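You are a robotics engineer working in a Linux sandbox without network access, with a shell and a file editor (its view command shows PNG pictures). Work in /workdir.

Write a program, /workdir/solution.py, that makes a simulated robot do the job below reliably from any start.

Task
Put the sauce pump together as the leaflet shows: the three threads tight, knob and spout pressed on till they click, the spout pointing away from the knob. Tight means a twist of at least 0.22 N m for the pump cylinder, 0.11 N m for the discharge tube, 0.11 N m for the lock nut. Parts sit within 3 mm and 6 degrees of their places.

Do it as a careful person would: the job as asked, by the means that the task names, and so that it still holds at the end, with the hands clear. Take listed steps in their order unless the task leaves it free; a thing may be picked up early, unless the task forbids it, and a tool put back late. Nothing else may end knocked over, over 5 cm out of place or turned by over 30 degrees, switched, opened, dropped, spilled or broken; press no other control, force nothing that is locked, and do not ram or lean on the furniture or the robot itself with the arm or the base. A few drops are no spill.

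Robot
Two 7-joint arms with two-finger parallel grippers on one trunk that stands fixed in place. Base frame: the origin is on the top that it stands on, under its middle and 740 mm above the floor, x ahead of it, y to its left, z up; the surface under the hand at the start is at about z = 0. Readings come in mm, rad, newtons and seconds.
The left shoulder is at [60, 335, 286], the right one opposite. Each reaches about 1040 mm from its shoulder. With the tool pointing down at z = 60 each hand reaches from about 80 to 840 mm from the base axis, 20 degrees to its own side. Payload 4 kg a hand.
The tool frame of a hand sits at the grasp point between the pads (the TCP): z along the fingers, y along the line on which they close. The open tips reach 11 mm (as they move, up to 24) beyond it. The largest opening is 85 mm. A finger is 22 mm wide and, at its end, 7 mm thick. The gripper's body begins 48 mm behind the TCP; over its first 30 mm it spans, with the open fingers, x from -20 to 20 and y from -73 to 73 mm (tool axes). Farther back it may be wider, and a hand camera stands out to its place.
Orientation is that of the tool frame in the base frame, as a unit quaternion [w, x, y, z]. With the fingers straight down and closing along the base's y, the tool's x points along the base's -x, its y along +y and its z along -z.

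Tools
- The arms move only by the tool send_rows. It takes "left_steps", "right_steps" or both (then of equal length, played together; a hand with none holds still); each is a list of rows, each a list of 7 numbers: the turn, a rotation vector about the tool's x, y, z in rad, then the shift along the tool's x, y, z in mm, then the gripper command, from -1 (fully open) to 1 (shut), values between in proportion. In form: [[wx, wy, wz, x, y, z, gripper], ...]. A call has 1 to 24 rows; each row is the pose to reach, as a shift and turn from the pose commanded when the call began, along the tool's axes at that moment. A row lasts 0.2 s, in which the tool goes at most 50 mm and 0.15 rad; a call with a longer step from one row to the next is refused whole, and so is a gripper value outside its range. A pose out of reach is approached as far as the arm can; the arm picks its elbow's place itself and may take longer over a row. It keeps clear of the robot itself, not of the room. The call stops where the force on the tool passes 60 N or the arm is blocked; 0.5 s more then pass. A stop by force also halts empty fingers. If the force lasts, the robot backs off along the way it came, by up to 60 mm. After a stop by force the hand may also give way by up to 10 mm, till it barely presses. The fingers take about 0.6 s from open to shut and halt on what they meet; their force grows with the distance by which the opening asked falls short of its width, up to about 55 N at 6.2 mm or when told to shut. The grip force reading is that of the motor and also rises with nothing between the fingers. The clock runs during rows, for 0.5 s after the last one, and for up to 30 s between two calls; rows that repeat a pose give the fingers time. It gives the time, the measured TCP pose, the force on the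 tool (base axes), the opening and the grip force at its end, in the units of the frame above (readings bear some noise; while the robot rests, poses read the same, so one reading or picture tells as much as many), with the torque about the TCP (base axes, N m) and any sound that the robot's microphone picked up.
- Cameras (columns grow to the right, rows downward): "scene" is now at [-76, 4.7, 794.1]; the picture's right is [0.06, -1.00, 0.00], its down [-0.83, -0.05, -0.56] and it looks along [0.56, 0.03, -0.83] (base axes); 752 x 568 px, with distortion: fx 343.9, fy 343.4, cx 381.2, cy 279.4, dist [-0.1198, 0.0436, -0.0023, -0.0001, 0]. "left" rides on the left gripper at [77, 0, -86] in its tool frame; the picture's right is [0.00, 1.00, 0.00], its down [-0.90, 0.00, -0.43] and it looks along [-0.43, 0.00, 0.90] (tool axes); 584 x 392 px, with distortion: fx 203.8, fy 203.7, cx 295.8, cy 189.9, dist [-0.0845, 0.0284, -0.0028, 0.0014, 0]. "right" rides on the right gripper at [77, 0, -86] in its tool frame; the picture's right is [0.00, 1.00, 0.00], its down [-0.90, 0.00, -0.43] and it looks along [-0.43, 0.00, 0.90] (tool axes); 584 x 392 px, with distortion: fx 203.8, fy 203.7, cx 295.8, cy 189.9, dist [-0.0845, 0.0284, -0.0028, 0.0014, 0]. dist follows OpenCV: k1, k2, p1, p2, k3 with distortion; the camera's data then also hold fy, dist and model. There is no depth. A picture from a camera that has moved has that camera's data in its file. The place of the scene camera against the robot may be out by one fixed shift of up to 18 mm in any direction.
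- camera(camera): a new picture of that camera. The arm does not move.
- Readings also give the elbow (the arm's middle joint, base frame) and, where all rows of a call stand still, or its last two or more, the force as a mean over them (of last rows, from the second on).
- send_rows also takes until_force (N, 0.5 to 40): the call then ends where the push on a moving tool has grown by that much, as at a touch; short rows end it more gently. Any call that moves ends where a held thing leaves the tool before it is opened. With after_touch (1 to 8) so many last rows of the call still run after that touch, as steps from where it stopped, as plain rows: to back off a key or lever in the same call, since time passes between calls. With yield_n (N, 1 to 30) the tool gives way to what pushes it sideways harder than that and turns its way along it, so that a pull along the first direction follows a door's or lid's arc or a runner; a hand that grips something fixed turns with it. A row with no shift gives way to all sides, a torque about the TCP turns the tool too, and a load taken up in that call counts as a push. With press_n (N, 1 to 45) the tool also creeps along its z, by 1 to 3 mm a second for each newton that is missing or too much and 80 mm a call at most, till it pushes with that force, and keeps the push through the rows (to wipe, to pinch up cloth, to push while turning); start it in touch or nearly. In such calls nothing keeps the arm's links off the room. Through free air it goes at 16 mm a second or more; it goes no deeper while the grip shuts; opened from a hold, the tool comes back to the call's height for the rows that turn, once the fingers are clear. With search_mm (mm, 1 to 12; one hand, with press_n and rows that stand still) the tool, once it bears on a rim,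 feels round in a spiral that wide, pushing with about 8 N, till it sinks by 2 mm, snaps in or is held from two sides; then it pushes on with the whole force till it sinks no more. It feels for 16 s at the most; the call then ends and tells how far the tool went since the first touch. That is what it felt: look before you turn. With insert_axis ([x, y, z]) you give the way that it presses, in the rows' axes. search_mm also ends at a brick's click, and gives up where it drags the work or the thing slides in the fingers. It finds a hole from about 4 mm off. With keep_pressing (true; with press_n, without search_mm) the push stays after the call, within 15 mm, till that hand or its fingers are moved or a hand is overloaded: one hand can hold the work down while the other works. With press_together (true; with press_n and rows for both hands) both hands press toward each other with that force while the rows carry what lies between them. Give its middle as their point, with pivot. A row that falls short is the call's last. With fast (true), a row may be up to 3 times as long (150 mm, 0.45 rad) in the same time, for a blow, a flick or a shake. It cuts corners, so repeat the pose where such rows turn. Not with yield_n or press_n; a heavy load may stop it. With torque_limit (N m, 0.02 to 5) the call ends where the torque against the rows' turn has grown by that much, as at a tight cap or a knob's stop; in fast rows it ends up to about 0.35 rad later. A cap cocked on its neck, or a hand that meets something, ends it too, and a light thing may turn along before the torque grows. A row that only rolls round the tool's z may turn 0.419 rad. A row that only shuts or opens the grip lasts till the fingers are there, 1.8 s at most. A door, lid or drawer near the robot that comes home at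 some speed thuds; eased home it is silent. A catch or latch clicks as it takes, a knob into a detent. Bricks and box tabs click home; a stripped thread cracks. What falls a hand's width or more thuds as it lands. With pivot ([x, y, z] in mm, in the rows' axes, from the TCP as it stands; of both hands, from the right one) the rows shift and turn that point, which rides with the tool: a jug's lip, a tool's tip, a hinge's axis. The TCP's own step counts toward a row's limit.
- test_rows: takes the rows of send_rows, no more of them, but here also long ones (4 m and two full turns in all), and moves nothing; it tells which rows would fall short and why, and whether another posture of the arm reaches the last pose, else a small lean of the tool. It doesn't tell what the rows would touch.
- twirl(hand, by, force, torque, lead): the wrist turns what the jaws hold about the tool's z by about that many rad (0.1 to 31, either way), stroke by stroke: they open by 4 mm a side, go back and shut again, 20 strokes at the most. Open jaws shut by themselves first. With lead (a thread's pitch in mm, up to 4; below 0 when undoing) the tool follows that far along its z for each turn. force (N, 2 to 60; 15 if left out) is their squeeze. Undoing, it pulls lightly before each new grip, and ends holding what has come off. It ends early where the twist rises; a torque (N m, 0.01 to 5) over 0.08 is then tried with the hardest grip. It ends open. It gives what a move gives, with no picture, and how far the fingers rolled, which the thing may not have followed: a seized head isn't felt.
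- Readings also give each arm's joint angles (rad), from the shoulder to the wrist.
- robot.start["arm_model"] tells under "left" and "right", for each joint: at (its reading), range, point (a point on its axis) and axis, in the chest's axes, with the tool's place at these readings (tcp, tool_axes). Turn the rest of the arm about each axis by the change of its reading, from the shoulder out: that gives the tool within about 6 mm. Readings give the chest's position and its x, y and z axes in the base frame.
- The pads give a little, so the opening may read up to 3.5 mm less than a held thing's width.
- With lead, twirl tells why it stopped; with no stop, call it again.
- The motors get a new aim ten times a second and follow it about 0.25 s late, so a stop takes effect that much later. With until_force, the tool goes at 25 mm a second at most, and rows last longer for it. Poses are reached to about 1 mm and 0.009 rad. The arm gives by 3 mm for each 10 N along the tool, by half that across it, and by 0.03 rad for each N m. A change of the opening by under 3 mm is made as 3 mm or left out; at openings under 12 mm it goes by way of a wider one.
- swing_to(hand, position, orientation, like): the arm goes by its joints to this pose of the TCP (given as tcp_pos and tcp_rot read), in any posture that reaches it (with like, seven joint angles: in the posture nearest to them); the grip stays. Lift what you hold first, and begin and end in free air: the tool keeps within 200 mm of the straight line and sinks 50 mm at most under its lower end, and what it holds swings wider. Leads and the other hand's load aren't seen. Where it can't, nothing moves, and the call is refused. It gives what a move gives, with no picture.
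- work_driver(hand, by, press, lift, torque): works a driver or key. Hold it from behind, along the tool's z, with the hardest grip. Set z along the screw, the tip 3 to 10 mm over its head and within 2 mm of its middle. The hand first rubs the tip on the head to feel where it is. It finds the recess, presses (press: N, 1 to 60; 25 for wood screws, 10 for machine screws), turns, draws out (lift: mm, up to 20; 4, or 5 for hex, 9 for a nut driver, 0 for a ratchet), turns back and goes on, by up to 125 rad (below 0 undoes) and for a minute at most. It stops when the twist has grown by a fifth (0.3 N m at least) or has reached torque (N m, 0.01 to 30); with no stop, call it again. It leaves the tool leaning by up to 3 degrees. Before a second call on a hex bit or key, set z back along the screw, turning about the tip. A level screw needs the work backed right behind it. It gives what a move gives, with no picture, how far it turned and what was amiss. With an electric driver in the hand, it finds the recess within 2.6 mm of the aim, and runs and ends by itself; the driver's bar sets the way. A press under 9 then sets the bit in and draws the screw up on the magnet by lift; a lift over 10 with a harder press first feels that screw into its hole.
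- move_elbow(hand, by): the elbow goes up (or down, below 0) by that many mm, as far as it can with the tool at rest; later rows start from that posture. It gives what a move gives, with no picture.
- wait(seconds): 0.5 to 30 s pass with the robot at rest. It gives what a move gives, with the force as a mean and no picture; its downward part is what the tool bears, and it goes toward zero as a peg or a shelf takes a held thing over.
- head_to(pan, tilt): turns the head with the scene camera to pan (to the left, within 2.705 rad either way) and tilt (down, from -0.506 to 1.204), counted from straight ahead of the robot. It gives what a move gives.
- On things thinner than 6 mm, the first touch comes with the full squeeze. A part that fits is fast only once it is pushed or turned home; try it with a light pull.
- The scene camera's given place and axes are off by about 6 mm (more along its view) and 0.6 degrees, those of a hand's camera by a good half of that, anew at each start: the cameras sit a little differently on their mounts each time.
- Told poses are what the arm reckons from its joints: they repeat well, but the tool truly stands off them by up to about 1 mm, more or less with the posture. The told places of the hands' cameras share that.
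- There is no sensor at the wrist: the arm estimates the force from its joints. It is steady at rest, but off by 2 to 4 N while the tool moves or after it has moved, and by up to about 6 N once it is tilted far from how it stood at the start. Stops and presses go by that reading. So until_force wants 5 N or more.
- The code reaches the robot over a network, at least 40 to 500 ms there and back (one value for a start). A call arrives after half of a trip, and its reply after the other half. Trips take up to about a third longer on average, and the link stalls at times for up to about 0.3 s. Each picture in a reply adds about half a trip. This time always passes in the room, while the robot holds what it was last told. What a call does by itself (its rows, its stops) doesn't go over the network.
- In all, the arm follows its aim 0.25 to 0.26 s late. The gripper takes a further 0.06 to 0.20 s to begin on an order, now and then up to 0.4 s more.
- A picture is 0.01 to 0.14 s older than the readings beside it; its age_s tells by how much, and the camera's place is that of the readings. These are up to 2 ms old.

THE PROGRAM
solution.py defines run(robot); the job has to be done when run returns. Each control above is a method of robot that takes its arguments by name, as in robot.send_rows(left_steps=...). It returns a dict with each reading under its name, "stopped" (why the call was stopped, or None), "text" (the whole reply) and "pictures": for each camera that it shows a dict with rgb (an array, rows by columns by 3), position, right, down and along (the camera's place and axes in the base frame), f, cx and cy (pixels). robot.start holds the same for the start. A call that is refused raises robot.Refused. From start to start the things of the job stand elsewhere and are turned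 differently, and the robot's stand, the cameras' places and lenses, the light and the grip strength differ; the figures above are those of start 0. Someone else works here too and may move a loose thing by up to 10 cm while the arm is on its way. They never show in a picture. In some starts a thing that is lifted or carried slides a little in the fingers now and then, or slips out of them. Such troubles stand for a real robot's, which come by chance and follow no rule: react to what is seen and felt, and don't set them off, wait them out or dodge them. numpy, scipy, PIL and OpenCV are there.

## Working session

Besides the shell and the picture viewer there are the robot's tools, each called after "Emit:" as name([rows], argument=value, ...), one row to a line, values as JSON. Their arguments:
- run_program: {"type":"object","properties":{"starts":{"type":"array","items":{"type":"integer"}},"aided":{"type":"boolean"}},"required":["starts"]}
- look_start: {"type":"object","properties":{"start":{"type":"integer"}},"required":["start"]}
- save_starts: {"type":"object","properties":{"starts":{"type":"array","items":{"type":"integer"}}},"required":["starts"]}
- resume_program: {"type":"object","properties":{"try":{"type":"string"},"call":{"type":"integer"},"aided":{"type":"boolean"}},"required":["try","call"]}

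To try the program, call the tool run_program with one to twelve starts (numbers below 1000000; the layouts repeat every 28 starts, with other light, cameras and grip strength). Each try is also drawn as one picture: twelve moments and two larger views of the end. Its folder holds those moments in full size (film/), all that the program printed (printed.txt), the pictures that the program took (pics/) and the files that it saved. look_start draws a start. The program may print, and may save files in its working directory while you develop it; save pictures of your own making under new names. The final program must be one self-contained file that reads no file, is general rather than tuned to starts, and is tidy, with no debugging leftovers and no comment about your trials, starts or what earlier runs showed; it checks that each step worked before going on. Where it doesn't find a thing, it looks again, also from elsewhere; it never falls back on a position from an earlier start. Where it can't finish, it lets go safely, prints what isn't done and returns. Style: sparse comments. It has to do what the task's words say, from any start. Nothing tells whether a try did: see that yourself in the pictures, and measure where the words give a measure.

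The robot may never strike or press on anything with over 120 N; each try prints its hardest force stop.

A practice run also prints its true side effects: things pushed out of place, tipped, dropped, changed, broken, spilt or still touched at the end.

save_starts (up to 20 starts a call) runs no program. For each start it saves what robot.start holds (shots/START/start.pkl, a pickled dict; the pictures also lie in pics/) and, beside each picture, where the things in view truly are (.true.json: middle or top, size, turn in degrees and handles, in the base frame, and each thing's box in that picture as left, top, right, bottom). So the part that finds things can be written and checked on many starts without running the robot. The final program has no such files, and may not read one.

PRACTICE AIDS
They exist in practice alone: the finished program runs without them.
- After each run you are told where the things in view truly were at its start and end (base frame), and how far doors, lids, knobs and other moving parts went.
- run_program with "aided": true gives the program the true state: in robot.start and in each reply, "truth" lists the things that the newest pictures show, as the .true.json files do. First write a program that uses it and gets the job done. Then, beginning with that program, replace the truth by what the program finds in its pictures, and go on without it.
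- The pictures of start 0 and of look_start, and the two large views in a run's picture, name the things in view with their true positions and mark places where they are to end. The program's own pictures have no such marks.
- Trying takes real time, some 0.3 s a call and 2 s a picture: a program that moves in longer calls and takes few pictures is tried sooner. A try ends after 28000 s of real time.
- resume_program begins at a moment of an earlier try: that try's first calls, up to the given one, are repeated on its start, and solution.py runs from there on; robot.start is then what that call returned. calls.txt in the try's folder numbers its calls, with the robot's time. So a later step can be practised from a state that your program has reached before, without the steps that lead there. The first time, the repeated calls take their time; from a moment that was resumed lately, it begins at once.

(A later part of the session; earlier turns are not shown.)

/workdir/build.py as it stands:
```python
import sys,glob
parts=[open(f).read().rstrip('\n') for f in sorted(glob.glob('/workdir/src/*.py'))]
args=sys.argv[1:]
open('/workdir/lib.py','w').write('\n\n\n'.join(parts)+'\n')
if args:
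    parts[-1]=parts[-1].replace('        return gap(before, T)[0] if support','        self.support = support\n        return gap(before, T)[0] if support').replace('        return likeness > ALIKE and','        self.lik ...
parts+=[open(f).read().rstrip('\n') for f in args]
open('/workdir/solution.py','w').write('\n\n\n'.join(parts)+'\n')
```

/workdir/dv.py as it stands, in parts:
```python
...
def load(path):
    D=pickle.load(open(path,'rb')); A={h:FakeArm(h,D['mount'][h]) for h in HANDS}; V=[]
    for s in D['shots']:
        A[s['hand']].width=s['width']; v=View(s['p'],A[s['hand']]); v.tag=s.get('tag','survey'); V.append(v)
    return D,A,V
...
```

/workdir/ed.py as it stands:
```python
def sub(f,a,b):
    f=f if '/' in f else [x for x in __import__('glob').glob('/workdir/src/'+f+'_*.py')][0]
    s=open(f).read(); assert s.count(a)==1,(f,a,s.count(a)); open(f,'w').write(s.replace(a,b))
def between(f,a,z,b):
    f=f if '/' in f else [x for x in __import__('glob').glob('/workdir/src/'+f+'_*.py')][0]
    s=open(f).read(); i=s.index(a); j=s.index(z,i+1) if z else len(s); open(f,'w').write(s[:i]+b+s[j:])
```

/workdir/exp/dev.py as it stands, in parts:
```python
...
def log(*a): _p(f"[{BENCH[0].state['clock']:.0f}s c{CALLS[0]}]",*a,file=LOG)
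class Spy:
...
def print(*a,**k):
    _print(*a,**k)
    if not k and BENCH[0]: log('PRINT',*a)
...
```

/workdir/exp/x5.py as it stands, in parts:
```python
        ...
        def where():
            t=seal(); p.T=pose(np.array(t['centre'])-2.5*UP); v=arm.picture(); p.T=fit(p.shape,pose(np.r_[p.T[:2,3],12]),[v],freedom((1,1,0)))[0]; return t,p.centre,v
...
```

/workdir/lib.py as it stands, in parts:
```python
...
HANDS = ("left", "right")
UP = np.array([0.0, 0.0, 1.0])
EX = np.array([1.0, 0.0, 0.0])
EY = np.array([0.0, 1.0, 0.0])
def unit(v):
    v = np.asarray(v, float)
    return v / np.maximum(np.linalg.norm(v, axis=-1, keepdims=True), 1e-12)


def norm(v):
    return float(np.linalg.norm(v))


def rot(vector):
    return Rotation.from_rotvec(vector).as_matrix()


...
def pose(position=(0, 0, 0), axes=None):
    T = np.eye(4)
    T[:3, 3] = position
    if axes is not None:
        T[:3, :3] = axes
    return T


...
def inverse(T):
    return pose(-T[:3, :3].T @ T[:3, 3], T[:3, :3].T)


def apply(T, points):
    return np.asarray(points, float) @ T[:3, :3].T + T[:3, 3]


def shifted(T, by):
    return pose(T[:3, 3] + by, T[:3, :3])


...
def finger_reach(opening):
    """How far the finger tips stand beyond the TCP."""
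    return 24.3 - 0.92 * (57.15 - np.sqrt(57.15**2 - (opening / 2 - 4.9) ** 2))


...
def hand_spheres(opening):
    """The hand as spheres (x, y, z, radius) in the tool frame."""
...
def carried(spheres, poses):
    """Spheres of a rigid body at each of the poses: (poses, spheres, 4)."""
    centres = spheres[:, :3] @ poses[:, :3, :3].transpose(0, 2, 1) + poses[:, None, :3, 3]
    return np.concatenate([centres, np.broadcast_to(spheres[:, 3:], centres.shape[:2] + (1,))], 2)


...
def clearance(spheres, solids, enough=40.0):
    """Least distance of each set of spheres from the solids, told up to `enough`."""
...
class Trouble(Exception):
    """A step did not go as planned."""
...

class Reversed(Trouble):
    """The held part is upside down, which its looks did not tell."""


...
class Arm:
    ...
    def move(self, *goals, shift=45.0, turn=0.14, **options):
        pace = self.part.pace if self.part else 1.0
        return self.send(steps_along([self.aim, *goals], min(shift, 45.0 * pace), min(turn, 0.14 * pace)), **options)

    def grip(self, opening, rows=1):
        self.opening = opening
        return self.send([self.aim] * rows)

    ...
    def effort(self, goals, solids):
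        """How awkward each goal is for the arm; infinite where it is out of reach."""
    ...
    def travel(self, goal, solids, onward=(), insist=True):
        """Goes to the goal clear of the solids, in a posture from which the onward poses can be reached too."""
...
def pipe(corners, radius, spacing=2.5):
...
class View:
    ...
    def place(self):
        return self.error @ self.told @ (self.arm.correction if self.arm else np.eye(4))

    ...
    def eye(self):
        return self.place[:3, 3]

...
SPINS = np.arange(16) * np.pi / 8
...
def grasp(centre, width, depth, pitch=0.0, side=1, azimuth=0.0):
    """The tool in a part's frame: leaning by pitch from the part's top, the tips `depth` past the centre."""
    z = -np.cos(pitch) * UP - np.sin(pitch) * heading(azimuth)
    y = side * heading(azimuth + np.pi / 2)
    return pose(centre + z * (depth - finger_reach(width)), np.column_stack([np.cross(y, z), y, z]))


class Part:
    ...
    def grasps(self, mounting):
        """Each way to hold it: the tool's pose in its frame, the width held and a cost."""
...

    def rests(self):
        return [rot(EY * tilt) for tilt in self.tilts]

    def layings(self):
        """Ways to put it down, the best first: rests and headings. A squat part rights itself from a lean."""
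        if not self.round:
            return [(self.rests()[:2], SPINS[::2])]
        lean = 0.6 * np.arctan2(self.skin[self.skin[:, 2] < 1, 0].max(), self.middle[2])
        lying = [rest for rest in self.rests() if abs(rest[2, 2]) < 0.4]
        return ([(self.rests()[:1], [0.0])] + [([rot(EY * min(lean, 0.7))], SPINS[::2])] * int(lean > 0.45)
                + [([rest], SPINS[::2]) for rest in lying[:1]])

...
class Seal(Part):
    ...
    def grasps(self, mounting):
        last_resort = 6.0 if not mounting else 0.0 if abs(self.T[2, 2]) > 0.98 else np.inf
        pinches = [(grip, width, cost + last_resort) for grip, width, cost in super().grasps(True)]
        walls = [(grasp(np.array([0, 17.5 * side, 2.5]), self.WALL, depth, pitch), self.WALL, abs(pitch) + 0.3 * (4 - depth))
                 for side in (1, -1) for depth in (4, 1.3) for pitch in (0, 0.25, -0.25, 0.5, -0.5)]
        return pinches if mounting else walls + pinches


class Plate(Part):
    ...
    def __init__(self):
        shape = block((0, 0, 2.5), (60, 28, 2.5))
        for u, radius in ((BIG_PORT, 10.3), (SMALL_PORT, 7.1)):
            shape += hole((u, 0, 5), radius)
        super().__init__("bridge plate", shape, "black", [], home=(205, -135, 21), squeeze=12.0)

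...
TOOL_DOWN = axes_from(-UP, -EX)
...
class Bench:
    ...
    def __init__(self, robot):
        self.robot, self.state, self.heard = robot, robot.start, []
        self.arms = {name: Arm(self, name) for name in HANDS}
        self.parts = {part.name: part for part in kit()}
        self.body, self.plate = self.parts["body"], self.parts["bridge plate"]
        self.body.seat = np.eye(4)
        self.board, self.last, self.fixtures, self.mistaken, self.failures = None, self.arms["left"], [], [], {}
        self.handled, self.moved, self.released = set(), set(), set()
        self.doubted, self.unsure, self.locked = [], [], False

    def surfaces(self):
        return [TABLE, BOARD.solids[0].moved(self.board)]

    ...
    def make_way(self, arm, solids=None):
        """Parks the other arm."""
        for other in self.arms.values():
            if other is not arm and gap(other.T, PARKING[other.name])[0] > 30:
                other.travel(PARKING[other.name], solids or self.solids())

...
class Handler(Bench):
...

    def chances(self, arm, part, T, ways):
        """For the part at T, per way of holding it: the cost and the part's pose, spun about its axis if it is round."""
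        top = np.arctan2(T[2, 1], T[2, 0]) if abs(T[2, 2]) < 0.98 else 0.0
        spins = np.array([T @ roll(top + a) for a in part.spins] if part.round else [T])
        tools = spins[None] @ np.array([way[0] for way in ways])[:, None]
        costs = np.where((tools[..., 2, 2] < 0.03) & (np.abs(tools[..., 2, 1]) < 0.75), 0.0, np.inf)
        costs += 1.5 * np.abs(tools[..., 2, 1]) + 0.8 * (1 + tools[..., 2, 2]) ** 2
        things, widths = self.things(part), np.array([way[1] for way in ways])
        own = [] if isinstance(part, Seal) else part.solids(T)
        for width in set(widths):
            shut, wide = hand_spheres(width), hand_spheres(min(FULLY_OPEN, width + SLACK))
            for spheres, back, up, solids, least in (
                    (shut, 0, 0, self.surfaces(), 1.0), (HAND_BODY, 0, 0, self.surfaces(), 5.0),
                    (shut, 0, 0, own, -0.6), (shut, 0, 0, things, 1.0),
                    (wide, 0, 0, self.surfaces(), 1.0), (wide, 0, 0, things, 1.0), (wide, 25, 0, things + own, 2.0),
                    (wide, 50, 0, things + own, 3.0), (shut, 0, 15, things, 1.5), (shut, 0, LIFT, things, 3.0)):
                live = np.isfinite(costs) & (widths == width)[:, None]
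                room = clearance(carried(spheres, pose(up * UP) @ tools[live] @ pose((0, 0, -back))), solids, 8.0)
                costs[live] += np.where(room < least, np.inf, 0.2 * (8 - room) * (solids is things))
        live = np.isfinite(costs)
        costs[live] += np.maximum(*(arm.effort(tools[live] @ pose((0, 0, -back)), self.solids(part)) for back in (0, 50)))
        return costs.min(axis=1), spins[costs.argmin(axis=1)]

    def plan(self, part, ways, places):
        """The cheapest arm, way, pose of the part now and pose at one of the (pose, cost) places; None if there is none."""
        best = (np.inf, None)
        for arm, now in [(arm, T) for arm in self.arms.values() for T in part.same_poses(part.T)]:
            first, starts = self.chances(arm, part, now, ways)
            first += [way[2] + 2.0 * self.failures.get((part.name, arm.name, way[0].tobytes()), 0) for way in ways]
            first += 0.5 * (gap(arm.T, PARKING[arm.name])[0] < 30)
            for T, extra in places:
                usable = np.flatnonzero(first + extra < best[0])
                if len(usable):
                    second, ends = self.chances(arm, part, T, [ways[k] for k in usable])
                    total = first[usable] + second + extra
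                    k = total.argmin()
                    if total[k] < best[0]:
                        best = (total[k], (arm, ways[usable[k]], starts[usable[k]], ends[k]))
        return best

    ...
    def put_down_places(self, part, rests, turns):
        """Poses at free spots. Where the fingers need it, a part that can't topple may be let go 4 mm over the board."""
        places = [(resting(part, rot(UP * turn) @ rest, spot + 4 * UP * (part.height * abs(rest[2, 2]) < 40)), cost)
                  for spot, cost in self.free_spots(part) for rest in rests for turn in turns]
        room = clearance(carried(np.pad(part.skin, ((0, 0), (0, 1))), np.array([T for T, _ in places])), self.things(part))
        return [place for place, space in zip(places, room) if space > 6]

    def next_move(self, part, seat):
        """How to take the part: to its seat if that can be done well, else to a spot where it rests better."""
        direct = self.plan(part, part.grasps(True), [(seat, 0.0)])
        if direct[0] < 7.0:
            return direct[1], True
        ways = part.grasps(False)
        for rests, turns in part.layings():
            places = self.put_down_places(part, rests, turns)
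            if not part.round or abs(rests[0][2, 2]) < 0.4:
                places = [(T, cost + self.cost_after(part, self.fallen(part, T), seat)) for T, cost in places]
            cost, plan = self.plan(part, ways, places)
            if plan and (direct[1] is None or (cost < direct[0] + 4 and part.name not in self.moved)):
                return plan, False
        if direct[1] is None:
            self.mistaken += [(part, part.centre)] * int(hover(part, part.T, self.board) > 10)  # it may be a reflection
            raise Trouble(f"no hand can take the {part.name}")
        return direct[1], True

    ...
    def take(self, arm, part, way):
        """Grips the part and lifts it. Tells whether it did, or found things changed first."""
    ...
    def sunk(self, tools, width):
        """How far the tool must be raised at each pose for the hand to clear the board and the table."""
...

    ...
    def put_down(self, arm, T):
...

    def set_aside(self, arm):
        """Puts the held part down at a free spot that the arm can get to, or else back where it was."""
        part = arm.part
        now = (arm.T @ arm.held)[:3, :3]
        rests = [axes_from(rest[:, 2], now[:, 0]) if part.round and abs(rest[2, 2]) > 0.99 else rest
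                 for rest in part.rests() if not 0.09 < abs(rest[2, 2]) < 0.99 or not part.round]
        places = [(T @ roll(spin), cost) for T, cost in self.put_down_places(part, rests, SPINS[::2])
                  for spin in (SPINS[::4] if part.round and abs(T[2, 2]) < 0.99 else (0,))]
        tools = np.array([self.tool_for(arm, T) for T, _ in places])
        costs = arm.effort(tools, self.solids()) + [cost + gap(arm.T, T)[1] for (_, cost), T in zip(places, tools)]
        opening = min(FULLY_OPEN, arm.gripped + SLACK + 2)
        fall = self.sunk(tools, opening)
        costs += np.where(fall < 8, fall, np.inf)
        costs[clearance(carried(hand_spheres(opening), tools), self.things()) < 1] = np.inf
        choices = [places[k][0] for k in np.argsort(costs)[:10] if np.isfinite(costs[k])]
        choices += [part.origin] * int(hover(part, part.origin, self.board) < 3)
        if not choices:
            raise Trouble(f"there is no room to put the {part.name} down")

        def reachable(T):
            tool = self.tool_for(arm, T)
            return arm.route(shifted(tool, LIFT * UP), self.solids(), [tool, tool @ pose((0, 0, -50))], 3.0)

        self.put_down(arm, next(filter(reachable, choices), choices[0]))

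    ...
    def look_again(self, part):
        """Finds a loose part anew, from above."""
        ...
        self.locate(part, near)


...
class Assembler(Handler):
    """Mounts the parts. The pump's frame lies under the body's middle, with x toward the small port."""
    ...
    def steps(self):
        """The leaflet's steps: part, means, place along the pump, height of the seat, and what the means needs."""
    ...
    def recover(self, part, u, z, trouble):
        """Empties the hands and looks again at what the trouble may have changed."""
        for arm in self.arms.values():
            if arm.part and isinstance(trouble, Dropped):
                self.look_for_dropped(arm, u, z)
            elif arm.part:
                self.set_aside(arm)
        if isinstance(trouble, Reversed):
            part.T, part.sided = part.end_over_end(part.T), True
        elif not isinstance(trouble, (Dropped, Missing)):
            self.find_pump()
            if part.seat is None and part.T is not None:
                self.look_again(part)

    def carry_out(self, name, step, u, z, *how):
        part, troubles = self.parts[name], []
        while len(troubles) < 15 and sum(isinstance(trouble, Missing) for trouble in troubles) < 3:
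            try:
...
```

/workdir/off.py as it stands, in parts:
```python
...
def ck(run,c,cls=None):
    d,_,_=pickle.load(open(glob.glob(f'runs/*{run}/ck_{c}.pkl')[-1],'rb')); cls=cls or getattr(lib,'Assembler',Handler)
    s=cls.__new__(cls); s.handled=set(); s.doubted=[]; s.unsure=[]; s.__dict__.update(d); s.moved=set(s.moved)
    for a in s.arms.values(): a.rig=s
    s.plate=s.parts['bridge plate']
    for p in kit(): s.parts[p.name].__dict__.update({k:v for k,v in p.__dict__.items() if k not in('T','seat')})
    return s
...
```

View /workdir/v/241.png

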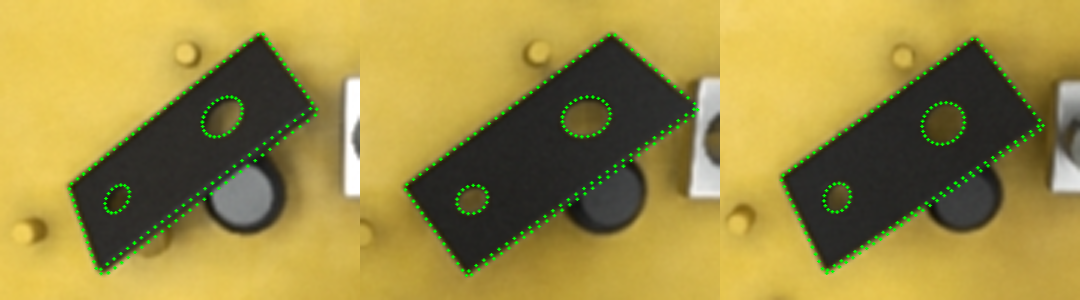

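View /workdir/v/246.png

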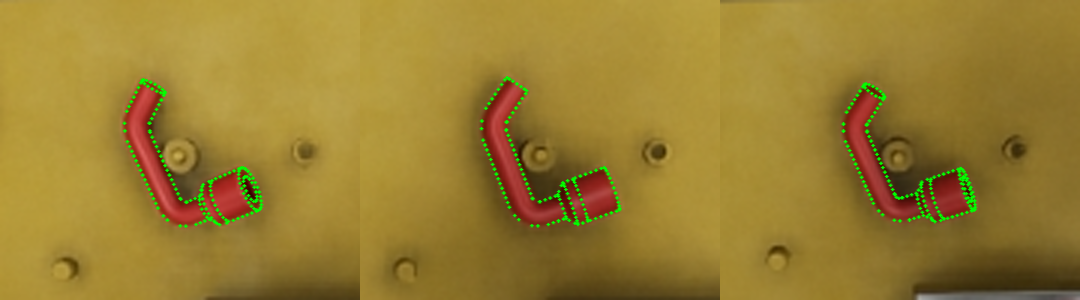

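```bash
cd /workdir && grep -n "def lathe" -A32 src/e_shapes.py; cat exp/x_knob.py; sed -n 1,60p exp/dev.py; tail -5 runs/071_start241/calls.txt; tail -3 runs/071_start246/calls.txt; cat src/b_kin.py | sed -n 30,77p
```

```text
54:def lathe(*profile, spacing=2.5):
55-    """A turned part from its outline (radius, height): bottom bore, up the outside, top bore."""
56-    p = np.array(profile, float)
57-    ways = unit(np.diff(p, axis=0))
58-    creases, limbs, solids = [], [], []
59-    for k, (r, z) in enumerate(p):
60-        before, after = ways[max(k - 1, 0)], ways[min(k, len(ways) - 1)]
61-        plain = before @ after > 0.99
62-        convex = plain or before[0] * after[1] - before[1] * after[0] > 0
63-        for a in np.linspace(0, 2 * np.pi, max(16, int(2 * np.pi * r / spacing)), endpoint=False) if r else ():
64-            out = heading(a)
65-            creases.append([*(r * out + z * UP), *np.cross(UP, out), *(before[1] * out - before[0] * UP),
66-                            *(after[1] * out - after[0] * UP), convex, 2.0 if plain else 1.0 if convex else 0.6])
67-    for (r0, z0), (r1, z1) in zip(p, p[1:]):
68-        if z1 > z0:
69-            count = int(np.hypot(z1 - z0, r1 - r0) / spacing)
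70-            for s in (np.arange(count) + 0.5) / max(count, 1):
71-                limbs.append([0, 0, z0 + s * (z1 - z0), *UP, r0 + s * (r1 - r0), (r1 - r0) / (z1 - z0)])
72-            cuts = np.linspace((r0, z0), (r1, z1), 2 + int(abs(r1 - r0) / 3))
73-            solids += [Solid(pose((0, 0, (a[1] + b[1]) / 2)), (min(a[0], b[0]), (b[1] - a[1]) / 2))
74-                       for a, b in zip(cuts, cuts[1:])]
75-    return Shape(creases, limbs, solids)
76-
77-
78-def block(centre, half, spacing=4.0):
79-    """A box with its upper and upright edges."""
80-    half, basis, creases = np.array(half, float), np.eye(3), []
81-    for k in range(3):
82-        i, j = (k + 1) % 3, (k + 2) % 3
83-        for si, sj in ((1, 1), (1, -1), (-1, 1), (-1, -1)):
84-            n1, n2 = si * basis[i], sj * basis[j]
85-            count = int(2 * half[k] / spacing)
86-            for s in (np.arange(count) + 0.5) / max(count, 1) * 2 - 1:
def run(robot):
    d,c,clock=pickle.load(open('/workdir/runs/069_start232/ck_53.pkl','rb'))
    s=BENCH[0]=Assembler.__new__(Assembler); s.__dict__.update(d); s.robot=r=Spy(robot); s.state=robot.start; P=s.parts; CAP[0]=260
    for a in s.arms.values(): a.robot,a.rig=r,s; a.aim=a.T; a.trail=[]; a.opening=a.width
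    for name,step,u,z,*_ in s.steps()[:13]: P[name].seat=pose((u,0,z))
    s.body.T=s.board; s.place_pump(s.body.T); part=P['knob']; s.last=s.arms['right']
    name,way,T,end=pickle.load(open('/workdir/knobplan.pkl','rb')); arm=s.arms[name]
    arm.part,arm.held,arm.gripped,arm.opening=part,inverse(way[0]),arm.width,way[1]-7; part.T=None; part.origin=shifted(arm.T@arm.held,-30*UP); s.handled.add('knob')
    log('q',arm.q,'T',arm.T[:3,3],arm.T[:3,2],arm.T[:3,0],'origin',part.origin[:3,3],tilt(part.origin)); save(s,'held')
    try:
        try: s.put_down(arm,end)
        except Trouble as e:
            log('q',arm.q,'T',arm.T[:3,3],arm.T[:3,2]); save(s,'stuck'); s.recover(part,BIG_PORT,208.5,e)
        for name,*step in s.steps()[13:14]: s.carry_out(name,*step)
    except Exception: log(traceback.format_exc()); print(traceback.format_exc()[-200:])
import pickle,time,os,glob,json,traceback,functools,sys
np.set_printoptions(suppress=True,precision=2,linewidth=200)
LOG=open('log.txt','a',buffering=1)
CALLS=[0]; CAP=[2000]; THUMBS=[]; BENCH=[None]
_p=print
def log(*a): _p(f"[{BENCH[0].state['clock']:.0f}s c{CALLS[0]}]",*a,file=LOG)
class Spy:
    def __init__(s,r): s.r=r; s.start=r.start; s.Refused=r.Refused
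    def __getattr__(s,n):
        f=getattr(s.r,n)
        def g(**k):
            CALLS[0]+=1
            if CALLS[0]==CAP[0]: raise RuntimeError('dev cap')
            try: r=f(**k)
            except s.Refused as e: log('REFUSED',n,e); raise
            if n!='camera':
                extra=[l for l in r['text'].splitlines() if not re.match(r'(clock|left_|right_|chest|head|left joints|right joints)',l) and l.strip()]
                extra=[l for l in extra if 'as was asked' not in l and 'amount asked' not in l and not l.startswith('stops so far')]
                if extra or n not in('send_rows','move_elbow'): log('  >',n,{a:b for a,b in k.items() if 'steps' not in a and a not in('position','orientation','like')},' | '.join(extra).replace('the commanded pose','').replace(' is now the measured one','')[:300].split('now lies')[0])
            return r
        return g
def thumb(view,items,c,text,half=45,solids=()):
    x,y=np.clip(np.int32(view.project(np.array(c,float))),0,[583,391]); x0,y0=x-half,y-half; sc=240/(2*half)
    im=cv2.copyMakeBorder(view.rgb[...,::-1],300,300,300,300,0)[y0+300:y0+300+2*half,x0+300:x0+300+2*half]
    im=cv2.resize(im,(240,240),interpolation=cv2.INTER_CUBIC)
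    for k,(shape,T) in enumerate(items):
        p,_,_=shape.edges(apply(inverse(T),view.eye)); p=apply(T,p)
        for uv in view.project(p[view.sees(p,solids)]) if len(p) else ():
            cv2.circle(im,tuple(np.int32(((uv-(x0,y0)+.5)*sc-.5)*8)),7,((0,255,0),(255,0,255),(255,255,0))[k%3],-1,cv2.LINE_AA,3)
    text=f'{len(THUMBS)} {text}'
    cv2.putText(im,text,(2,13),0,.45,(0,0,0),3); cv2.putText(im,text,(2,13),0,.45,(255,255,255),1)
    os.makedirs('th',exist_ok=True); cv2.imwrite(f'th/{len(THUMBS):03d}.jpg',im); THUMBS.append(text); return len(THUMBS)-1
def half_for(view,part,T): return int(np.clip(1.15*part.size*204/norm(view.eye-apply(T,part.middle))+12,35,150))
def inB(T,p=(0,0,0)): return apply(inverse(BENCH[0].board)@T,p).round(1)
def tilt(T): return round(float(np.degrees(np.arccos(np.clip(T[2,2],-1,1)))),1)
def after(cls,name):
    def deco(h):
        f=getattr(cls,name)
        @functools.wraps(f)
        def g(s,*a,**k):
            t=time.process_time()
            try: r=f(s,*a,**k)
            except (Trouble,Dropped) as e: log('  !',name,e); raise
            h(s,r,time.process_time()-t,*a,**k); return r
        setattr(cls,name,g)
    return deco
@after(Bench,'search')
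def _(s,r,t,views,*a): log(f'search {t:.1f}s',len(views),'views; missing',[p.name for p in s.loose() if p.T is None])
@after(Bench,'get_bearings')
def _(s,r,t):
    log(f'bearings {t:.1f}s',s.board[:3,3],[(a.correction[:3,3]) for a in s.arms.values()])
    log('  ',' | '.join(f'{p.name} {inB(p.T,p.middle).round().astype(int)} t{tilt(p.T):.0f}' for p in s.parts.values() if p.T is not None))
@after(Bench,'recheck')
def _(s,r,t,*a):
    if r: log('GONE',[apply(inverse(s.board),c).round() for c in r],[p.name for p in s.loose() if p.T is None])
@after(Handler,'next_move')
def _(s,r,t,part,seat):
    (arm,way,T,end),final=r; G=T@way[0]; E=end@way[0]
    log(f'plan {part.name} {t:.1f}s',arm.name,'final' if final else f'to {inB(end)} t{tilt(end)}','w',way[1],'pitch',round(180-tilt(way[0])),'tool tilt',round(180-tilt(G)),'->',round(180-tilt(E)),'from',inB(T,part.middle),'t',tilt(T))
@after(Handler,'examine')
797 1817.2 s send_rows
798 1817.4 s camera
799 1828.5 s send_rows
800 1832.7 s send_rows
801 1833.7 s send_rows
1276 3248.2 s camera
1277 3276.2 s send_rows
1278 3277.3 s send_rows

    def solve(self, goals, seeds, rounds=25, settle=0.0):
        """Joint angles near the seeds; with settle the elbow also drifts up and joints off their ends."""
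        q = np.array(np.broadcast_to(seeds, (len(goals), 7)))
        for k in range(rounds + 1):
            T, points, axes = self.forward(q)
            miss = np.hstack([(goals[:, :3, 3] - T[:, :3, 3]) / 300,
                              rotvec(goals[:, :3, :3] @ T[:, :3, :3].transpose(0, 2, 1))])
            if k == rounds:
                break
            J = np.concatenate([np.cross(axes, T[:, None, :3, 3] - points) / 300, axes], 2).transpose(0, 2, 1)
            pinv = J.transpose(0, 2, 1) @ np.linalg.inv(J @ J.transpose(0, 2, 1) + 1e-3 * np.eye(6))
            step = (pinv @ miss[..., None])[..., 0]
            if settle and k < rounds - 4:
                wish = np.clip(self.low + 0.6 - q, 0, 1) - np.clip(q - self.high + 0.6, 0, 1)
                wish[:, :3] += np.cross(axes[:, :3], points[:, None, 3] - points[:, :3])[..., 2] / 600
                wish[:, 2] -= 0.1 * q[:, 2]
                step += settle * (wish - (pinv @ (J @ wish[..., None]))[..., 0])
            step /= np.maximum(1, np.abs(step).max(axis=1, keepdims=True) / 0.5)
            q = np.clip(q + step, self.low, self.high)
        return q, np.linalg.norm(miss, axis=1) < 0.005

    def seeds(self, goals, flip=False):
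        """Elbow-up postures with the wrist turned for each goal."""
        wrist = goals[:, :3, 3] - goals[:, :3, 2] * norm(self.tool[:3, 3] - self.points[5])
        upper, fore = norm(self.points[3] - self.points[1]), norm(self.points[5] - self.points[3])
        way = wrist - self.points[1]
        far = np.clip(np.linalg.norm(way, axis=1), 200, upper + fore - 3)
        q = np.zeros((len(goals), 7))
        q[:, 0] = np.arctan2(way[:, 1], way[:, 0]) * np.sign(self.axes[0, 2])
        q[:, 1] = np.arccos(np.clip(unit(way)[:, 2], -1, 1)) - np.arccos((upper**2 + far**2 - fore**2) / (2 * upper * far))
        q[:, 3] = np.pi - np.arccos((upper**2 + fore**2 - far**2) / (2 * upper * fore))
        z = goals[:, :3, 2]

        def turn(a, b, about):
            return np.arctan2((np.cross(a, b) * about).sum(1), (a * b).sum(1))

        T, _, axes = self.forward(q)
        q[:, 4] = turn(axes[:, 5], unit(np.cross(T[:, :3, 2], z)) * (-1 if flip else 1), axes[:, 4])
        T, _, axes = self.forward(q)
        q[:, 5] = turn(T[:, :3, 2], z, axes[:, 5])
        T, _, axes = self.forward(q)
        q[:, 6] = turn(T[:, :3, 0], goals[:, :3, 0], axes[:, 6])
        return np.clip(q, self.low, self.high)

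    def postures(self, goals):
        """For each of the two wrist branches: joint angles, and whether they reach the goals."""
        return [self.solve(goals, self.seeds(goals, flip), 22, 0.5) for flip in (False, True)]
```

```bash
cd /workdir && export OMP_NUM_THREADS=1 OPENBLAS_NUM_THREADS=1 && grep -n "def pipe" -A16 src/e_shapes.py; cat > e1.py <<'EOF'
from ed import *
sub('d','''class Reversed(Trouble):''','''class Wedged(Trouble):
    """None of a part's usual grips fits where it lies."""


class Reversed(Trouble):''')
sub('g','''    def rests(self):
        return [rot(EY * tilt) for tilt in self.tilts]
''','''    def holds(self):
        """Grips that serve only to get it out of an awkward place."""
        return self.grasps(False)

    def rests(self):
        return [rot(EY * tilt) for tilt in self.tilts]
''')
sub('g','''    def layings(self):
        return [([rot(askew''','''    def holds(self):
        """By its faces, at an edge that stands up."""
        edges = [((u, 28 * v, 2.5), v * np.pi / 2) for u in range(-48, 49, 16) for v in (1, -1)]
        edges += [((60 * u, v, 2.5), np.arccos(u)) for u in (1, -1) for v in (-16, 0, 16)]
        return [(pose(edge, rot(UP * (outward + slant)) @ rot(EX * np.pi / 2)) @ grasp(np.zeros(3), 5.0, depth, np.pi / 2, side),
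                 5.0, abs(slant) + 0.02 * abs(edge[0]) + 0.1 * (16 - depth))
                for edge, outward in edges for slant in (0, 0.4, -0.4, 0.8, -0.8) for depth in (16, 10) for side in (1, -1)]

    def layings(self):
        return [([rot(askew''')
sub('g','''    def rests(self):
        return [rot(EX * np.radians(tilt))''','''    def holds(self):
        """Across its collar or any stretch of its pipe."""
        spots = [(pose(10 * UP), 21.6)] + [(s.T, 11.8) for s in self.shape.solids if s.T[2, 3] > 25]
        return [(T @ grasp(np.zeros(3), width, depth, pitch, side, azimuth), width, 0.3 * (5 - depth) + abs(np.cos(pitch)))
                for T, width in spots for depth in (5, 2) for pitch in np.radians((45, 68, 90, 112, 135)) for side in (1, -1)
                for azimuth in SPINS]

    def rests(self):
        return [rot(EX * np.radians(tilt))''')
sub('j','def chances(self, arm, part, T, ways):','def chances(self, arm, part, T, ways, steepest):')
sub('j','(np.abs(tools[..., 2, 1]) < 0.75)','(np.abs(tools[..., 2, 1]) < steepest)')
sub('j','def plan(self, part, ways, places):','def plan(self, part, ways, places, steepest=0.75):')
sub('j','self.chances(arm, part, now, ways)','self.chances(arm, part, now, ways, steepest)')
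sub('j','[ways[k] for k in usable])','[ways[k] for k in usable], steepest)')
sub('j','''            raise Trouble(f"no hand can take the {part.name}")''','''            raise Wedged(f"no hand can take the {part.name}")''')
sub('j','''    def set_aside(self, arm):''','''    def pushes(self, part):
        """Ways to push the part over the ground with shut fingers: the tool's first pose, its shift and a cost."""
        things, points, found = self.things(part), apply(part.T, part.skin), []
        spheres = np.pad(points, ((0, 0), (0, 1)), constant_values=part.size * isinstance(part, Ball) * 0.0)
        leans = [rot(UP * turn) @ rot(EY * 0.4) @ rot(UP * -turn) for turn in SPINS[::2]]
        for way in map(heading, SPINS):
            room = clearance(carried(spheres, np.array([pose(way * run) for run in range(0, 51, 5)])), things)
            free = np.argmax(np.r_[room < min(room[0], 3.0) - 1.5, True]) - 1
            for aside in part.size * np.array([0, 0.3, -0.3, 0.6, -0.6]) if free > 1 else ():
                lane = points[np.abs((points - part.centre) @ np.cross(UP, way) - aside) < 9]
                if len(lane):
                    tip = part.centre + aside * np.cross(UP, way) + way * (((lane - part.centre) @ way).min() - 15)
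                    tip[2] = lane[:, 2].min() + 1.5
                    found += [(pose(tip, lean @ rot(UP * turn) @ TOOL_DOWN) @ pose(-UP * finger_reach(0.0)), way * (5 * free + 6),
                               0.04 * abs(aside) + 4 * (1 - lean[2, 2]) - 0.2 * free - 0.1 * min(room[free], 20))
                              for lean in [np.eye(3)] + leans for turn in SPINS[::2]]
        return found

    def nudge(self, part):
        """Pushes the part a little way toward open ground."""
        pushes, hand, things = self.pushes(part), hand_spheres(0.0), self.things(part)
        if not pushes:
            raise Trouble(f"the {part.name} is hemmed in")
        tools, shifts, costs = map(np.array, zip(*pushes))
        tools[:, 2, 3] += self.sunk(tools, 0.0)
        for share, back, solids in ((0, 0, self.things()), (1, 0, things), (0.33, 0, things), (0.67, 0, things),
                                    (0, 25, self.things()), (0, 50, self.things()), (1, 50, things)):
            live = np.isfinite(costs)
            poses = tools[live] @ pose((0, 0, -back))
            poses[:, :3, 3] += share * shifts[live]
            costs[live] += np.where(clearance(carried(hand, poses), solids + self.surfaces(), 8.0) < 1.0, np.inf, 0.0)
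        best = np.argsort(costs)[:min(300, np.isfinite(costs).sum())]
        costs = costs[best] + [2.0 * self.nudged.count((part.name, *unit(shifts[k]).round(1))) for k in best]
        costs = np.array([costs + arm.effort(tools[best], self.solids(part)) for arm in self.arms.values()])
        if not np.isfinite(costs).any():
            raise Trouble(f"no finger gets behind the {part.name}")
        hand, k = np.unravel_index(costs.argmin(), costs.shape)
        arm, tool, shift = self.arms[HANDS[hand]], tools[best[k]], shifts[best[k]]
        self.nudged.append((part.name, *unit(shift).round(1)))
        self.make_way(arm)
        arm.grip(0.0)
        arm.travel(tool @ pose((0, 0, -45)), self.solids(), [tool, shifted(tool, shift)])
        if not arm.move(tool, shift=8.0, until_force=10.0):
            arm.move(shifted(tool, shift), shift=3.0, until_force=10.0)
            arm.move(shifted(arm.aim, -4 * unit(shift)))
        arm.move(arm.aim @ pose((0, 0, -50)), shift=15.0)

    def dislodge(self, part):
        """Carries a part that lies awkwardly to a free spot in any grip that fits, or else nudges it."""
        tries = self.dislodged.count(part.name)
        self.dislodged.append(part.name)
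        places = self.put_down_places(part, [part.T[:3, :3]], SPINS[::2])
        plan = self.plan(part, part.holds(), places, 0.92)[1] if tries % 3 < 2 else None
        if plan:
            arm, way, part.T, end = plan
            key = (part.name, arm.name, way[0].tobytes())
            self.failures[key] = self.failures.get(key, 0) + 1
            if self.take(arm, part, way):
                self.put_down(arm, end)
        else:
            self.nudge(part)
        self.look_again(part)

    def set_aside(self, arm):''')
sub('j',', constant_values=part.size * isinstance(part, Ball) * 0.0','')
sub('i','self.doubted, self.unsure, self.locked = [], [], False','self.doubted, self.dislodged, self.nudged, self.unsure, self.locked = [], [], [], [], False')
sub('k','''            if part.seat is None and part.T is not None:
                self.look_again(part)
''','''            if part.seat is None and part.T is not None:
                before = part.centre
                self.look_again(part)
                if isinstance(trouble, Wedged) and norm(part.centre - before) < 10:
                    self.dislodge(part)
''')
EOF
python3 e1.py && cp solution.py /tmp/keep.py && python3 build.py && sed -i 's/s.unsure=\[\];/s.unsure=[]; s.dislodged=[]; s.nudged=[];/' off.py && cat > t_pl.py <<'EOF'
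from off import *
from lib import *
import time
class Stop(Exception): pass
for run,nm in (('071_start241','bridge plate'),('071_start246','spout')):
    s=ck(run,0); p=s.parts[nm]; B=inverse(s.board); t=time.time(); ways=p.holds()
    c,plan=s.plan(p,ways,s.put_down_places(p,[p.T[:3,:3]],SPINS[::2]),0.92); print(len(ways),c,time.time()-t)
    if plan:
        arm,way,T,end=plan; print(arm.name,way[1:], 'grip in part\n',way[0],'\ntool in board\n',B@T@way[0],'\nend',(B@end)[:3,3])
    t=time.time(); s.make_way=lambda a:None
    for a in s.arms.values():
        a.grip=lambda *x:None
        def tr(goal,solids,onward,a=a): print('nudge',a.name,'\n',B@onward[0],B[:3,:3]@(onward[1]-onward[0])[:3,3]); raise Stop
        a.travel=tr
    for _ in range(2):
        try: s.nudge(p)
        except (Stop,Trouble) as e: print(e,time.time()-t)
EOF
python3 t_pl.py
```

```text
110:def pipe(corners, radius, spacing=2.5):
111-    corners, limbs, solids = np.array(corners, float), [], []
112-    for a, b in zip(corners, corners[1:]):
113-        count = max(1, int(norm(b - a) / spacing))
114-        limbs += [[*(a + (b - a) * (k + 0.5) / count), *unit(b - a), radius, 0] for k in range(count)]
115-        solids.append(Solid(pose((a + b) / 2, axes_from(b - a)), (radius, norm(b - a) / 2)))
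116-    end = hole((0, 0, 0), radius).moved(pose(corners[-1], axes_from(corners[-1] - corners[-2])))
117-    end.creases[:, 9:12], end.creases[:, 13] = unit(end.creases[:, :3] - corners[-1]), 1.0
118-    return Shape((), limbs, solids) + end
400 7.019384963567067 0.4923856258392334
right (5.0, 1.6400000000000001) grip in part
 [[ 0.92 -0.    0.39 26.45]
 [ 0.39 -0.   -0.92 41.13]
 [ 0.    1.   -0.    2.5 ]
 [ 0.    0.    0.    1.  ]] 
tool in board
 [[  0.59   0.35   0.72 130.65]
 [  0.77  -0.52  -0.38  36.33]
 [  0.24   0.78  -0.58  56.95]
 [  0.     0.     0.     1.  ]] 
end [191.11 -28.71  33.75]
nudge left 
 [[ -0.    -0.92   0.39 158.68]
 [ -1.     0.    -0.    64.39]
 [  0.    -0.39  -0.92  56.6 ]
 [  0.     0.     0.     1.  ]] [-32.53 -32.52   0.  ]
 1.6948518753051758
nudge right 
 [[ -1.     0.     0.    66.65]
 [  0.     1.     0.   -51.45]
 [  0.     0.    -1.    37.31]
 [  0.     0.     0.     1.  ]] [24.02  9.95  0.  ]
 3.2287473678588867
2240 4.123589758541446 1.0439014434814453
right (21.6, np.float64(0.7071067811865475)) grip in part
 [[  0.    -1.     0.    -0.  ]
 [  0.71   0.     0.71 -13.45]
 [ -0.71   0.     0.71  -3.45]
 [  0.     0.     0.     1.  ]] 
tool in board
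 [[ -0.78  -0.35   0.52  25.16]
 [ -0.28   0.94   0.21 -89.06]
 [ -0.56   0.02  -0.83  40.94]
 [  0.     0.     0.     1.  ]] 
end [-141.97   89.31   30.8 ]
nudge left 
 [[   0.04   -0.96    0.28   48.78]
 [  -0.96    0.04    0.28 -126.78]
 [  -0.28   -0.28   -0.92   40.36]
 [   0.      0.      0.      1.  ]] [56.   -0.02  0.  ]
 3.5618460178375244
nudge left 
 [[   0.04   -0.96    0.28   25.5 ]
 [  -0.96    0.04    0.28 -119.34]
 [  -0.28   -0.28   -0.92   40.36]
 [   0.      0.      0.      1.  ]] [39.61 39.58  0.  ]
 7.017332077026367
```

```bash
cd /workdir && cat > exp/x_wedge.py <<'EOF'
def run(robot):
    d,c,clock=pickle.load(open('/workdir/runs/071_start241/ck_0.pkl','rb'))
    s=BENCH[0]=Assembler.__new__(Assembler); s.__dict__.update(d); s.robot=r=Spy(robot); s.state=robot.start; P=s.parts; CAP[0]=330
    s.dislodged,s.nudged,s.mistaken,s.failures=PRE,[],[],{}
    s.plate=P['bridge plate']
    for a in s.arms.values(): a.robot,a.rig=r,s; a.aim=a.T; a.trail=[]; a.opening=a.width; a.part=None
    try:
        for name,*step in s.steps()[6:7]: s.carry_out(name,*step)
    except Exception: log(traceback.format_exc()); print(traceback.format_exc()[-200:])
PRE=[]
EOF
python3 build.py exp/dev.py exp/x_wedge.py
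```

```text
(no output)
```

Emit:
resume_program(try="071_start241", call=801)

```text
start 241: the program crashed; ended at 1834 s after 0 calls; force stops 0; side effects: none; picture: runs/072_start241/film.png
truly, at the start (base frame, mm): large valve ball middle [429.0, 159.0, 20.0], turned -129.0 degrees; small valve ball middle [680.0, -154.0, 19.0], turned -179.0 degrees; cylinder seal middle [671.0, -28.0, 23.0], turned 135.0 degrees; plunger middle [606.0, 0.0, 96.0], turned -83.0 degrees; bridge plate middle [455.0, 230.0, 24.0], turned 135.0 degrees; guide bush middle [574.0, -72.0, 20.0], turned 58.0 degrees; gauging collar middle [772.0, -108.0, 22.0], turned 135.0 degrees; gauging collar middle [726.0, -154.0, 22.0], turned 135.0 degrees; return spring middle [562.0, -121.0, 37.0], turned 108.0 degrees; spring washer middle [536.0, 106.0, 24.0], turned 135.0 degrees; pump cylinder middle [600.0, -161.0, 33.0], turned 148.0 degrees; discharge tube middle [505.0, -147.0, 23.0], turned -115.0 degrees; lock nut middle [501.0, 129.0, 18.0], turned -153.0 degrees; pump knob middle [424.0, 50.0, 28.0], turned 51.0 degrees; pump spout middle [276.0, 73.0, 16.0], turned -4.0 degrees; sauce pump leaflet middle [367.0, -253.0, 133.0], turned 134.0 degrees
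truly, at the end (base frame, mm): large valve ball middle [528.0, -26.0, 34.0], turned -129.0 degrees; small valve ball middle [486.0, 20.0, 33.0], turned 155.0 degrees; cylinder seal middle [528.0, -25.0, 28.0], turned 146.0 degrees; plunger middle [527.0, -25.0, 134.0], turned -131.0 degrees; bridge plate middle [420.0, 83.0, 31.0], turned 169.0 degrees; guide bush middle [575.0, -72.0, 20.0], turned 58.0 degrees; gauging collar middle [772.0, -108.0, 22.0], turned 135.0 degrees; gauging collar middle [726.0, -154.0, 22.0], turned 135.0 degrees; return spring middle [562.0, -121.0, 37.0], turned 108.0 degrees; spring washer middle [537.0, 106.0, 24.0], turned 135.0 degrees; pump cylinder middle [528.0, -25.0, 73.0], turned 148.0 degrees; discharge tube middle [486.0, 20.0, 94.0], turned 144.0 degrees; lock nut middle [501.0, 129.0, 18.0], turned -153.0 degrees; pump knob middle [425.0, 50.0, 28.0], turned 51.0 degrees; pump spout middle [276.0, 73.0, 16.0], turned -5.0 degrees; sauce pump leaflet middle [367.0, -253.0, 133.0], turned 134.0 degrees
Traceback (most recent call last):
  File "solution.py", line 2793, in run
    d,c,clock=pickle.load(open('/workdir/runs/071_start241/ck_0.pkl','rb'))
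              ~~~~~~~~~~~^^^^^^^^^^^^^^^^^^^^^^^^^^^^^^^^^^^^^^^^^^^^^^^^^^
ModuleNotFoundError: No module named 'lib'
```

```bash
cd /workdir && sed -i 's/^def run(robot):$/def run(robot):\n    sys.modules["lib"]=sys.modules["solmod"]/' exp/x_wedge.py && grep -n "solmod" exp/dev.py | head -3 && cat exp/x_wedge.py && python3 build.py exp/dev.py exp/x_wedge.py
```

```text
74:_m=sys.modules['solmod']=types.ModuleType('solmod')
75:for _c in (Arm,Part,Ball,Seal,Plate,Spout,Solid,Shape,Kinematics,View): _c.__module__='solmod'; setattr(_m,_c.__name__,_c)
def run(robot):
    sys.modules["lib"]=sys.modules["solmod"]
    d,c,clock=pickle.load(open('/workdir/runs/071_start241/ck_0.pkl','rb'))
    s=BENCH[0]=Assembler.__new__(Assembler); s.__dict__.update(d); s.robot=r=Spy(robot); s.state=robot.start; P=s.parts; CAP[0]=330
    s.dislodged,s.nudged,s.mistaken,s.failures=PRE,[],[],{}
    s.plate=P['bridge plate']
    for a in s.arms.values(): a.robot,a.rig=r,s; a.aim=a.T; a.trail=[]; a.opening=a.width; a.part=None
    try:
        for name,*step in s.steps()[6:7]: s.carry_out(name,*step)
    except Exception: log(traceback.format_exc()); print(traceback.format_exc()[-200:])
PRE=[]
```

Emit:
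resume_program(try="071_start241", call=801)

```text
start 241: the program ran to its end; ended at 2071 s after 105 calls; force stops 0; side effects: none; picture: runs/073_start241/film.png
truly, at the start (base frame, mm): large valve ball middle [429.0, 159.0, 20.0], turned -129.0 degrees; small valve ball middle [680.0, -154.0, 19.0], turned -179.0 degrees; cylinder seal middle [671.0, -28.0, 23.0], turned 135.0 degrees; plunger middle [606.0, 0.0, 96.0], turned -83.0 degrees; bridge plate middle [455.0, 230.0, 24.0], turned 135.0 degrees; guide bush middle [574.0, -72.0, 20.0], turned 58.0 degrees; gauging collar middle [772.0, -108.0, 22.0], turned 135.0 degrees; gauging collar middle [726.0, -154.0, 22.0], turned 135.0 degrees; return spring middle [562.0, -121.0, 37.0], turned 108.0 degrees; spring washer middle [536.0, 106.0, 24.0], turned 135.0 degrees; pump cylinder middle [600.0, -161.0, 33.0], turned 148.0 degrees; discharge tube middle [505.0, -147.0, 23.0], turned -115.0 degrees; lock nut middle [501.0, 129.0, 18.0], turned -153.0 degrees; pump knob middle [424.0, 50.0, 28.0], turned 51.0 degrees; pump spout middle [276.0, 73.0, 16.0], turned -4.0 degrees; sauce pump leaflet middle [367.0, -253.0, 133.0], turned 134.0 degrees
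truly, at the end (base frame, mm): cylinder seal middle [528.0, -25.0, 28.0], turned 146.0 degrees; plunger middle [527.0, -25.0, 134.0], turned -130.0 degrees; bridge plate middle [512.0, -5.0, 119.0], turned 134.0 degrees; guide bush middle [575.0, -72.0, 20.0], turned 58.0 degrees; gauging collar middle [772.0, -108.0, 22.0], turned 135.0 degrees; gauging collar middle [726.0, -154.0, 22.0], turned 135.0 degrees; return spring middle [562.0, -121.0, 37.0], turned 108.0 degrees; spring washer middle [537.0, 106.0, 24.0], turned 135.0 degrees; pump cylinder middle [528.0, -25.0, 73.0], turned 148.0 degrees; discharge tube middle [486.0, 20.0, 94.0], turned 144.0 degrees; lock nut middle [501.0, 129.0, 18.0], turned -153.0 degrees; pump knob middle [425.0, 50.0, 28.0], turned 51.0 degrees; pump spout middle [276.0, 73.0, 16.0], turned -5.0 degrees; pump body middle [511.0, -8.0, 25.0], turned 132.0 degrees; pump drying board middle [537.0, 21.0, 13.0], turned 135.0 degrees; sauce pump leaflet middle [367.0, -253.0, 133.0], turned 134.0 degrees
bridge plate: no hand can take the bridge plate
```

```bash
cd /workdir && cut -c1-260 runs/073_start241/log.txt | head -70
```

```text
[1834s c0]   ! next_move no hand can take the bridge plate
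[1834s c0] PRINT bridge plate: no hand can take the bridge plate
[1856s c9] pump 0.7s sup 0.65 moved 0.2 [-3.9 -6.5] -2.7 [0, 1, 2]
[1884s c19] search 2.5s 3 views; missing []
[1926s c29] examine bridge plate 0.4s True [127.   -4.5  31. ] t 37.4 like 1.11 th [3, 4]
[1933s c33] taken bridge plate width 5.2/5.0 now 4.8 grip 40.1
[1935s c35] held bridge plate 0.61 d [ 0.06  0.05 -0.1 ] [ 0.1 -0.2 -0.3] end [-40.58  -2.39  27.74] th 5
[1961s c48] search 1.8s 3 views; missing []
[1961s c48] plan bridge plate 0.3s right final w 56.0 pitch 0 tool tilt 10 -> 0 from [184.9 -24.5  22.2] t 9.7
[1977s c54] examine bridge plate 0.3s True [184.4 -27.   22.3] t 11.4 like 1.01 th [6, 7]
[1987s c60] taken bridge plate width 56.0/56.0 now 56.0 grip 42.2
[1999s c64] pump 0.1s sup 0.56 moved 1.9 [-2.5 -7.8] -1.8 [8, 9]
[1999s c64] held bridge plate 0.73 d [-0.1  -0.04 -0.16] [0.  0.  0.1] end [20.12 -0.1  21.04] th 10
[1999s c64] mouth off (tool) [-0.13 -0.07  0.  ] [11]
[2012s c72]    probe bridge plate sunk 49.8/48.5 end [  0.1  -1.1 168.6] F [-0.  1.  0.] 
[2023s c79]    probe bridge plate sunk 44.4/45.0 end [ -0.4  -1.5 116.6] F [ 2. -2.  3.] 
[2033s c85] pump 2.1s sup 0.49 moved 0.7 [-1.9 -7.4] -1.5 [12, 13]
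[2033s c85] inspect bridge plate like 1.03 d [ 0.2 -2.5  1.4] rot [-0.4 -0.3  1.3] [14, 15] True
[2041s c89] pump 2.9s sup 0.50 moved 0.1 [-1.9 -7.4] -1.5 [16, 17]
[2041s c89] inspect bridge plate like 1.03 d [ 0.2 -2.6  1.5] rot [-0.1 -0.4  1.4] [18, 19] True
[2051s c93] pump 0.7s sup 0.53 moved 1.1 [-2.8 -7.9] -2.4 [20, 21]
[2051s c93] inspect bridge plate like 1.13 d [0.4 0.5 1.1] rot [ 0.8 -0.4  0.9] [22, 23] True
[2063s c101] swivel bridge plate -1.0 
[2070s c105] pump 2.0s sup 0.51 moved 0.8 [-2.1 -7.7] -1.8 [24, 25]
[2070s c105] inspect bridge plate like 1.08 d [ 0.2 -2.3  1.2] rot [ 0.1 -0.4  1.2] [26, 27] True
[2070s c105] true_plate hole [-23.6  -2.7 116. ] 
[2070s c105] 
[2070s c105] === checkpoint bridge plate
```

```bash
cd /workdir && sed -i "s/^PRE=\[\]/PRE=['bridge plate']*2/; s/CAP\[0\]=330/CAP[0]=48/" exp/x_wedge.py && python3 build.py exp/dev.py exp/x_wedge.py
```

```text
(no output)
```

Emit:
resume_program(try="071_start241", call=801)

```text
start 241: the program ran to its end; ended at 1969 s after 47 calls; force stops 0; side effects: none; picture: runs/074_start241/film.png
truly, at the start (base frame, mm): large valve ball middle [429.0, 159.0, 20.0], turned -129.0 degrees; small valve ball middle [680.0, -154.0, 19.0], turned -179.0 degrees; cylinder seal middle [671.0, -28.0, 23.0], turned 135.0 degrees; plunger middle [606.0, 0.0, 96.0], turned -83.0 degrees; bridge plate middle [455.0, 230.0, 24.0], turned 135.0 degrees; guide bush middle [574.0, -72.0, 20.0], turned 58.0 degrees; gauging collar middle [772.0, -108.0, 22.0], turned 135.0 degrees; gauging collar middle [726.0, -154.0, 22.0], turned 135.0 degrees; return spring middle [562.0, -121.0, 37.0], turned 108.0 degrees; spring washer middle [536.0, 106.0, 24.0], turned 135.0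 degrees; pump cylinder middle [600.0, -161.0, 33.0], turned 148.0 degrees; discharge tube middle [505.0, -147.0, 23.0], turned -115.0 degrees; lock nut middle [501.0, 129.0, 18.0], turned -153.0 degrees; pump knob middle [424.0, 50.0, 28.0], turned 51.0 degrees; pump spout middle [276.0, 73.0, 16.0], turned -4.0 degrees; sauce pump leaflet middle [367.0, -253.0, 133.0], turned 134.0 degrees
truly, at the end (base frame, mm): cylinder seal middle [528.0, -25.0, 28.0], turned 146.0 degrees; plunger middle [527.0, -25.0, 134.0], turned -131.0 degrees; bridge plate middle [420.0, 83.0, 31.0], turned 169.0 degrees; guide bush middle [575.0, -72.0, 20.0], turned 58.0 degrees; gauging collar middle [772.0, -108.0, 22.0], turned 135.0 degrees; gauging collar middle [726.0, -154.0, 22.0], turned 135.0 degrees; return spring middle [562.0, -121.0, 37.0], turned 108.0 degrees; spring washer middle [537.0, 106.0, 24.0], turned 135.0 degrees; pump cylinder middle [528.0, -25.0, 73.0], turned 148.0 degrees; discharge tube middle [486.0, 20.0, 94.0], turned 144.0 degrees; lock nut middle [501.0, 129.0, 18.0], turned -153.0 degrees; pump knob middle [425.0, 50.0, 28.0], turned 51.0 degrees; pump spout middle [276.0, 73.0, 16.0], turned -5.0 degrees; sauce pump leaflet middle [367.0, -253.0, 133.0], turned 134.0 degrees
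bridge plate: no hand can take the bridge plate
bridge plate: no hand can take the bridge plate
~~~~~~~~~~~~~~~~^^^^^^^^^^^^^
  File "solution.py", line 2613, in g
    if CALLS[0]==CAP[0]: raise RuntimeError('dev cap')
                         ^^^^^^^^^^^^^^^^^^^^^^^^^^^^^
RuntimeError: dev cap
```

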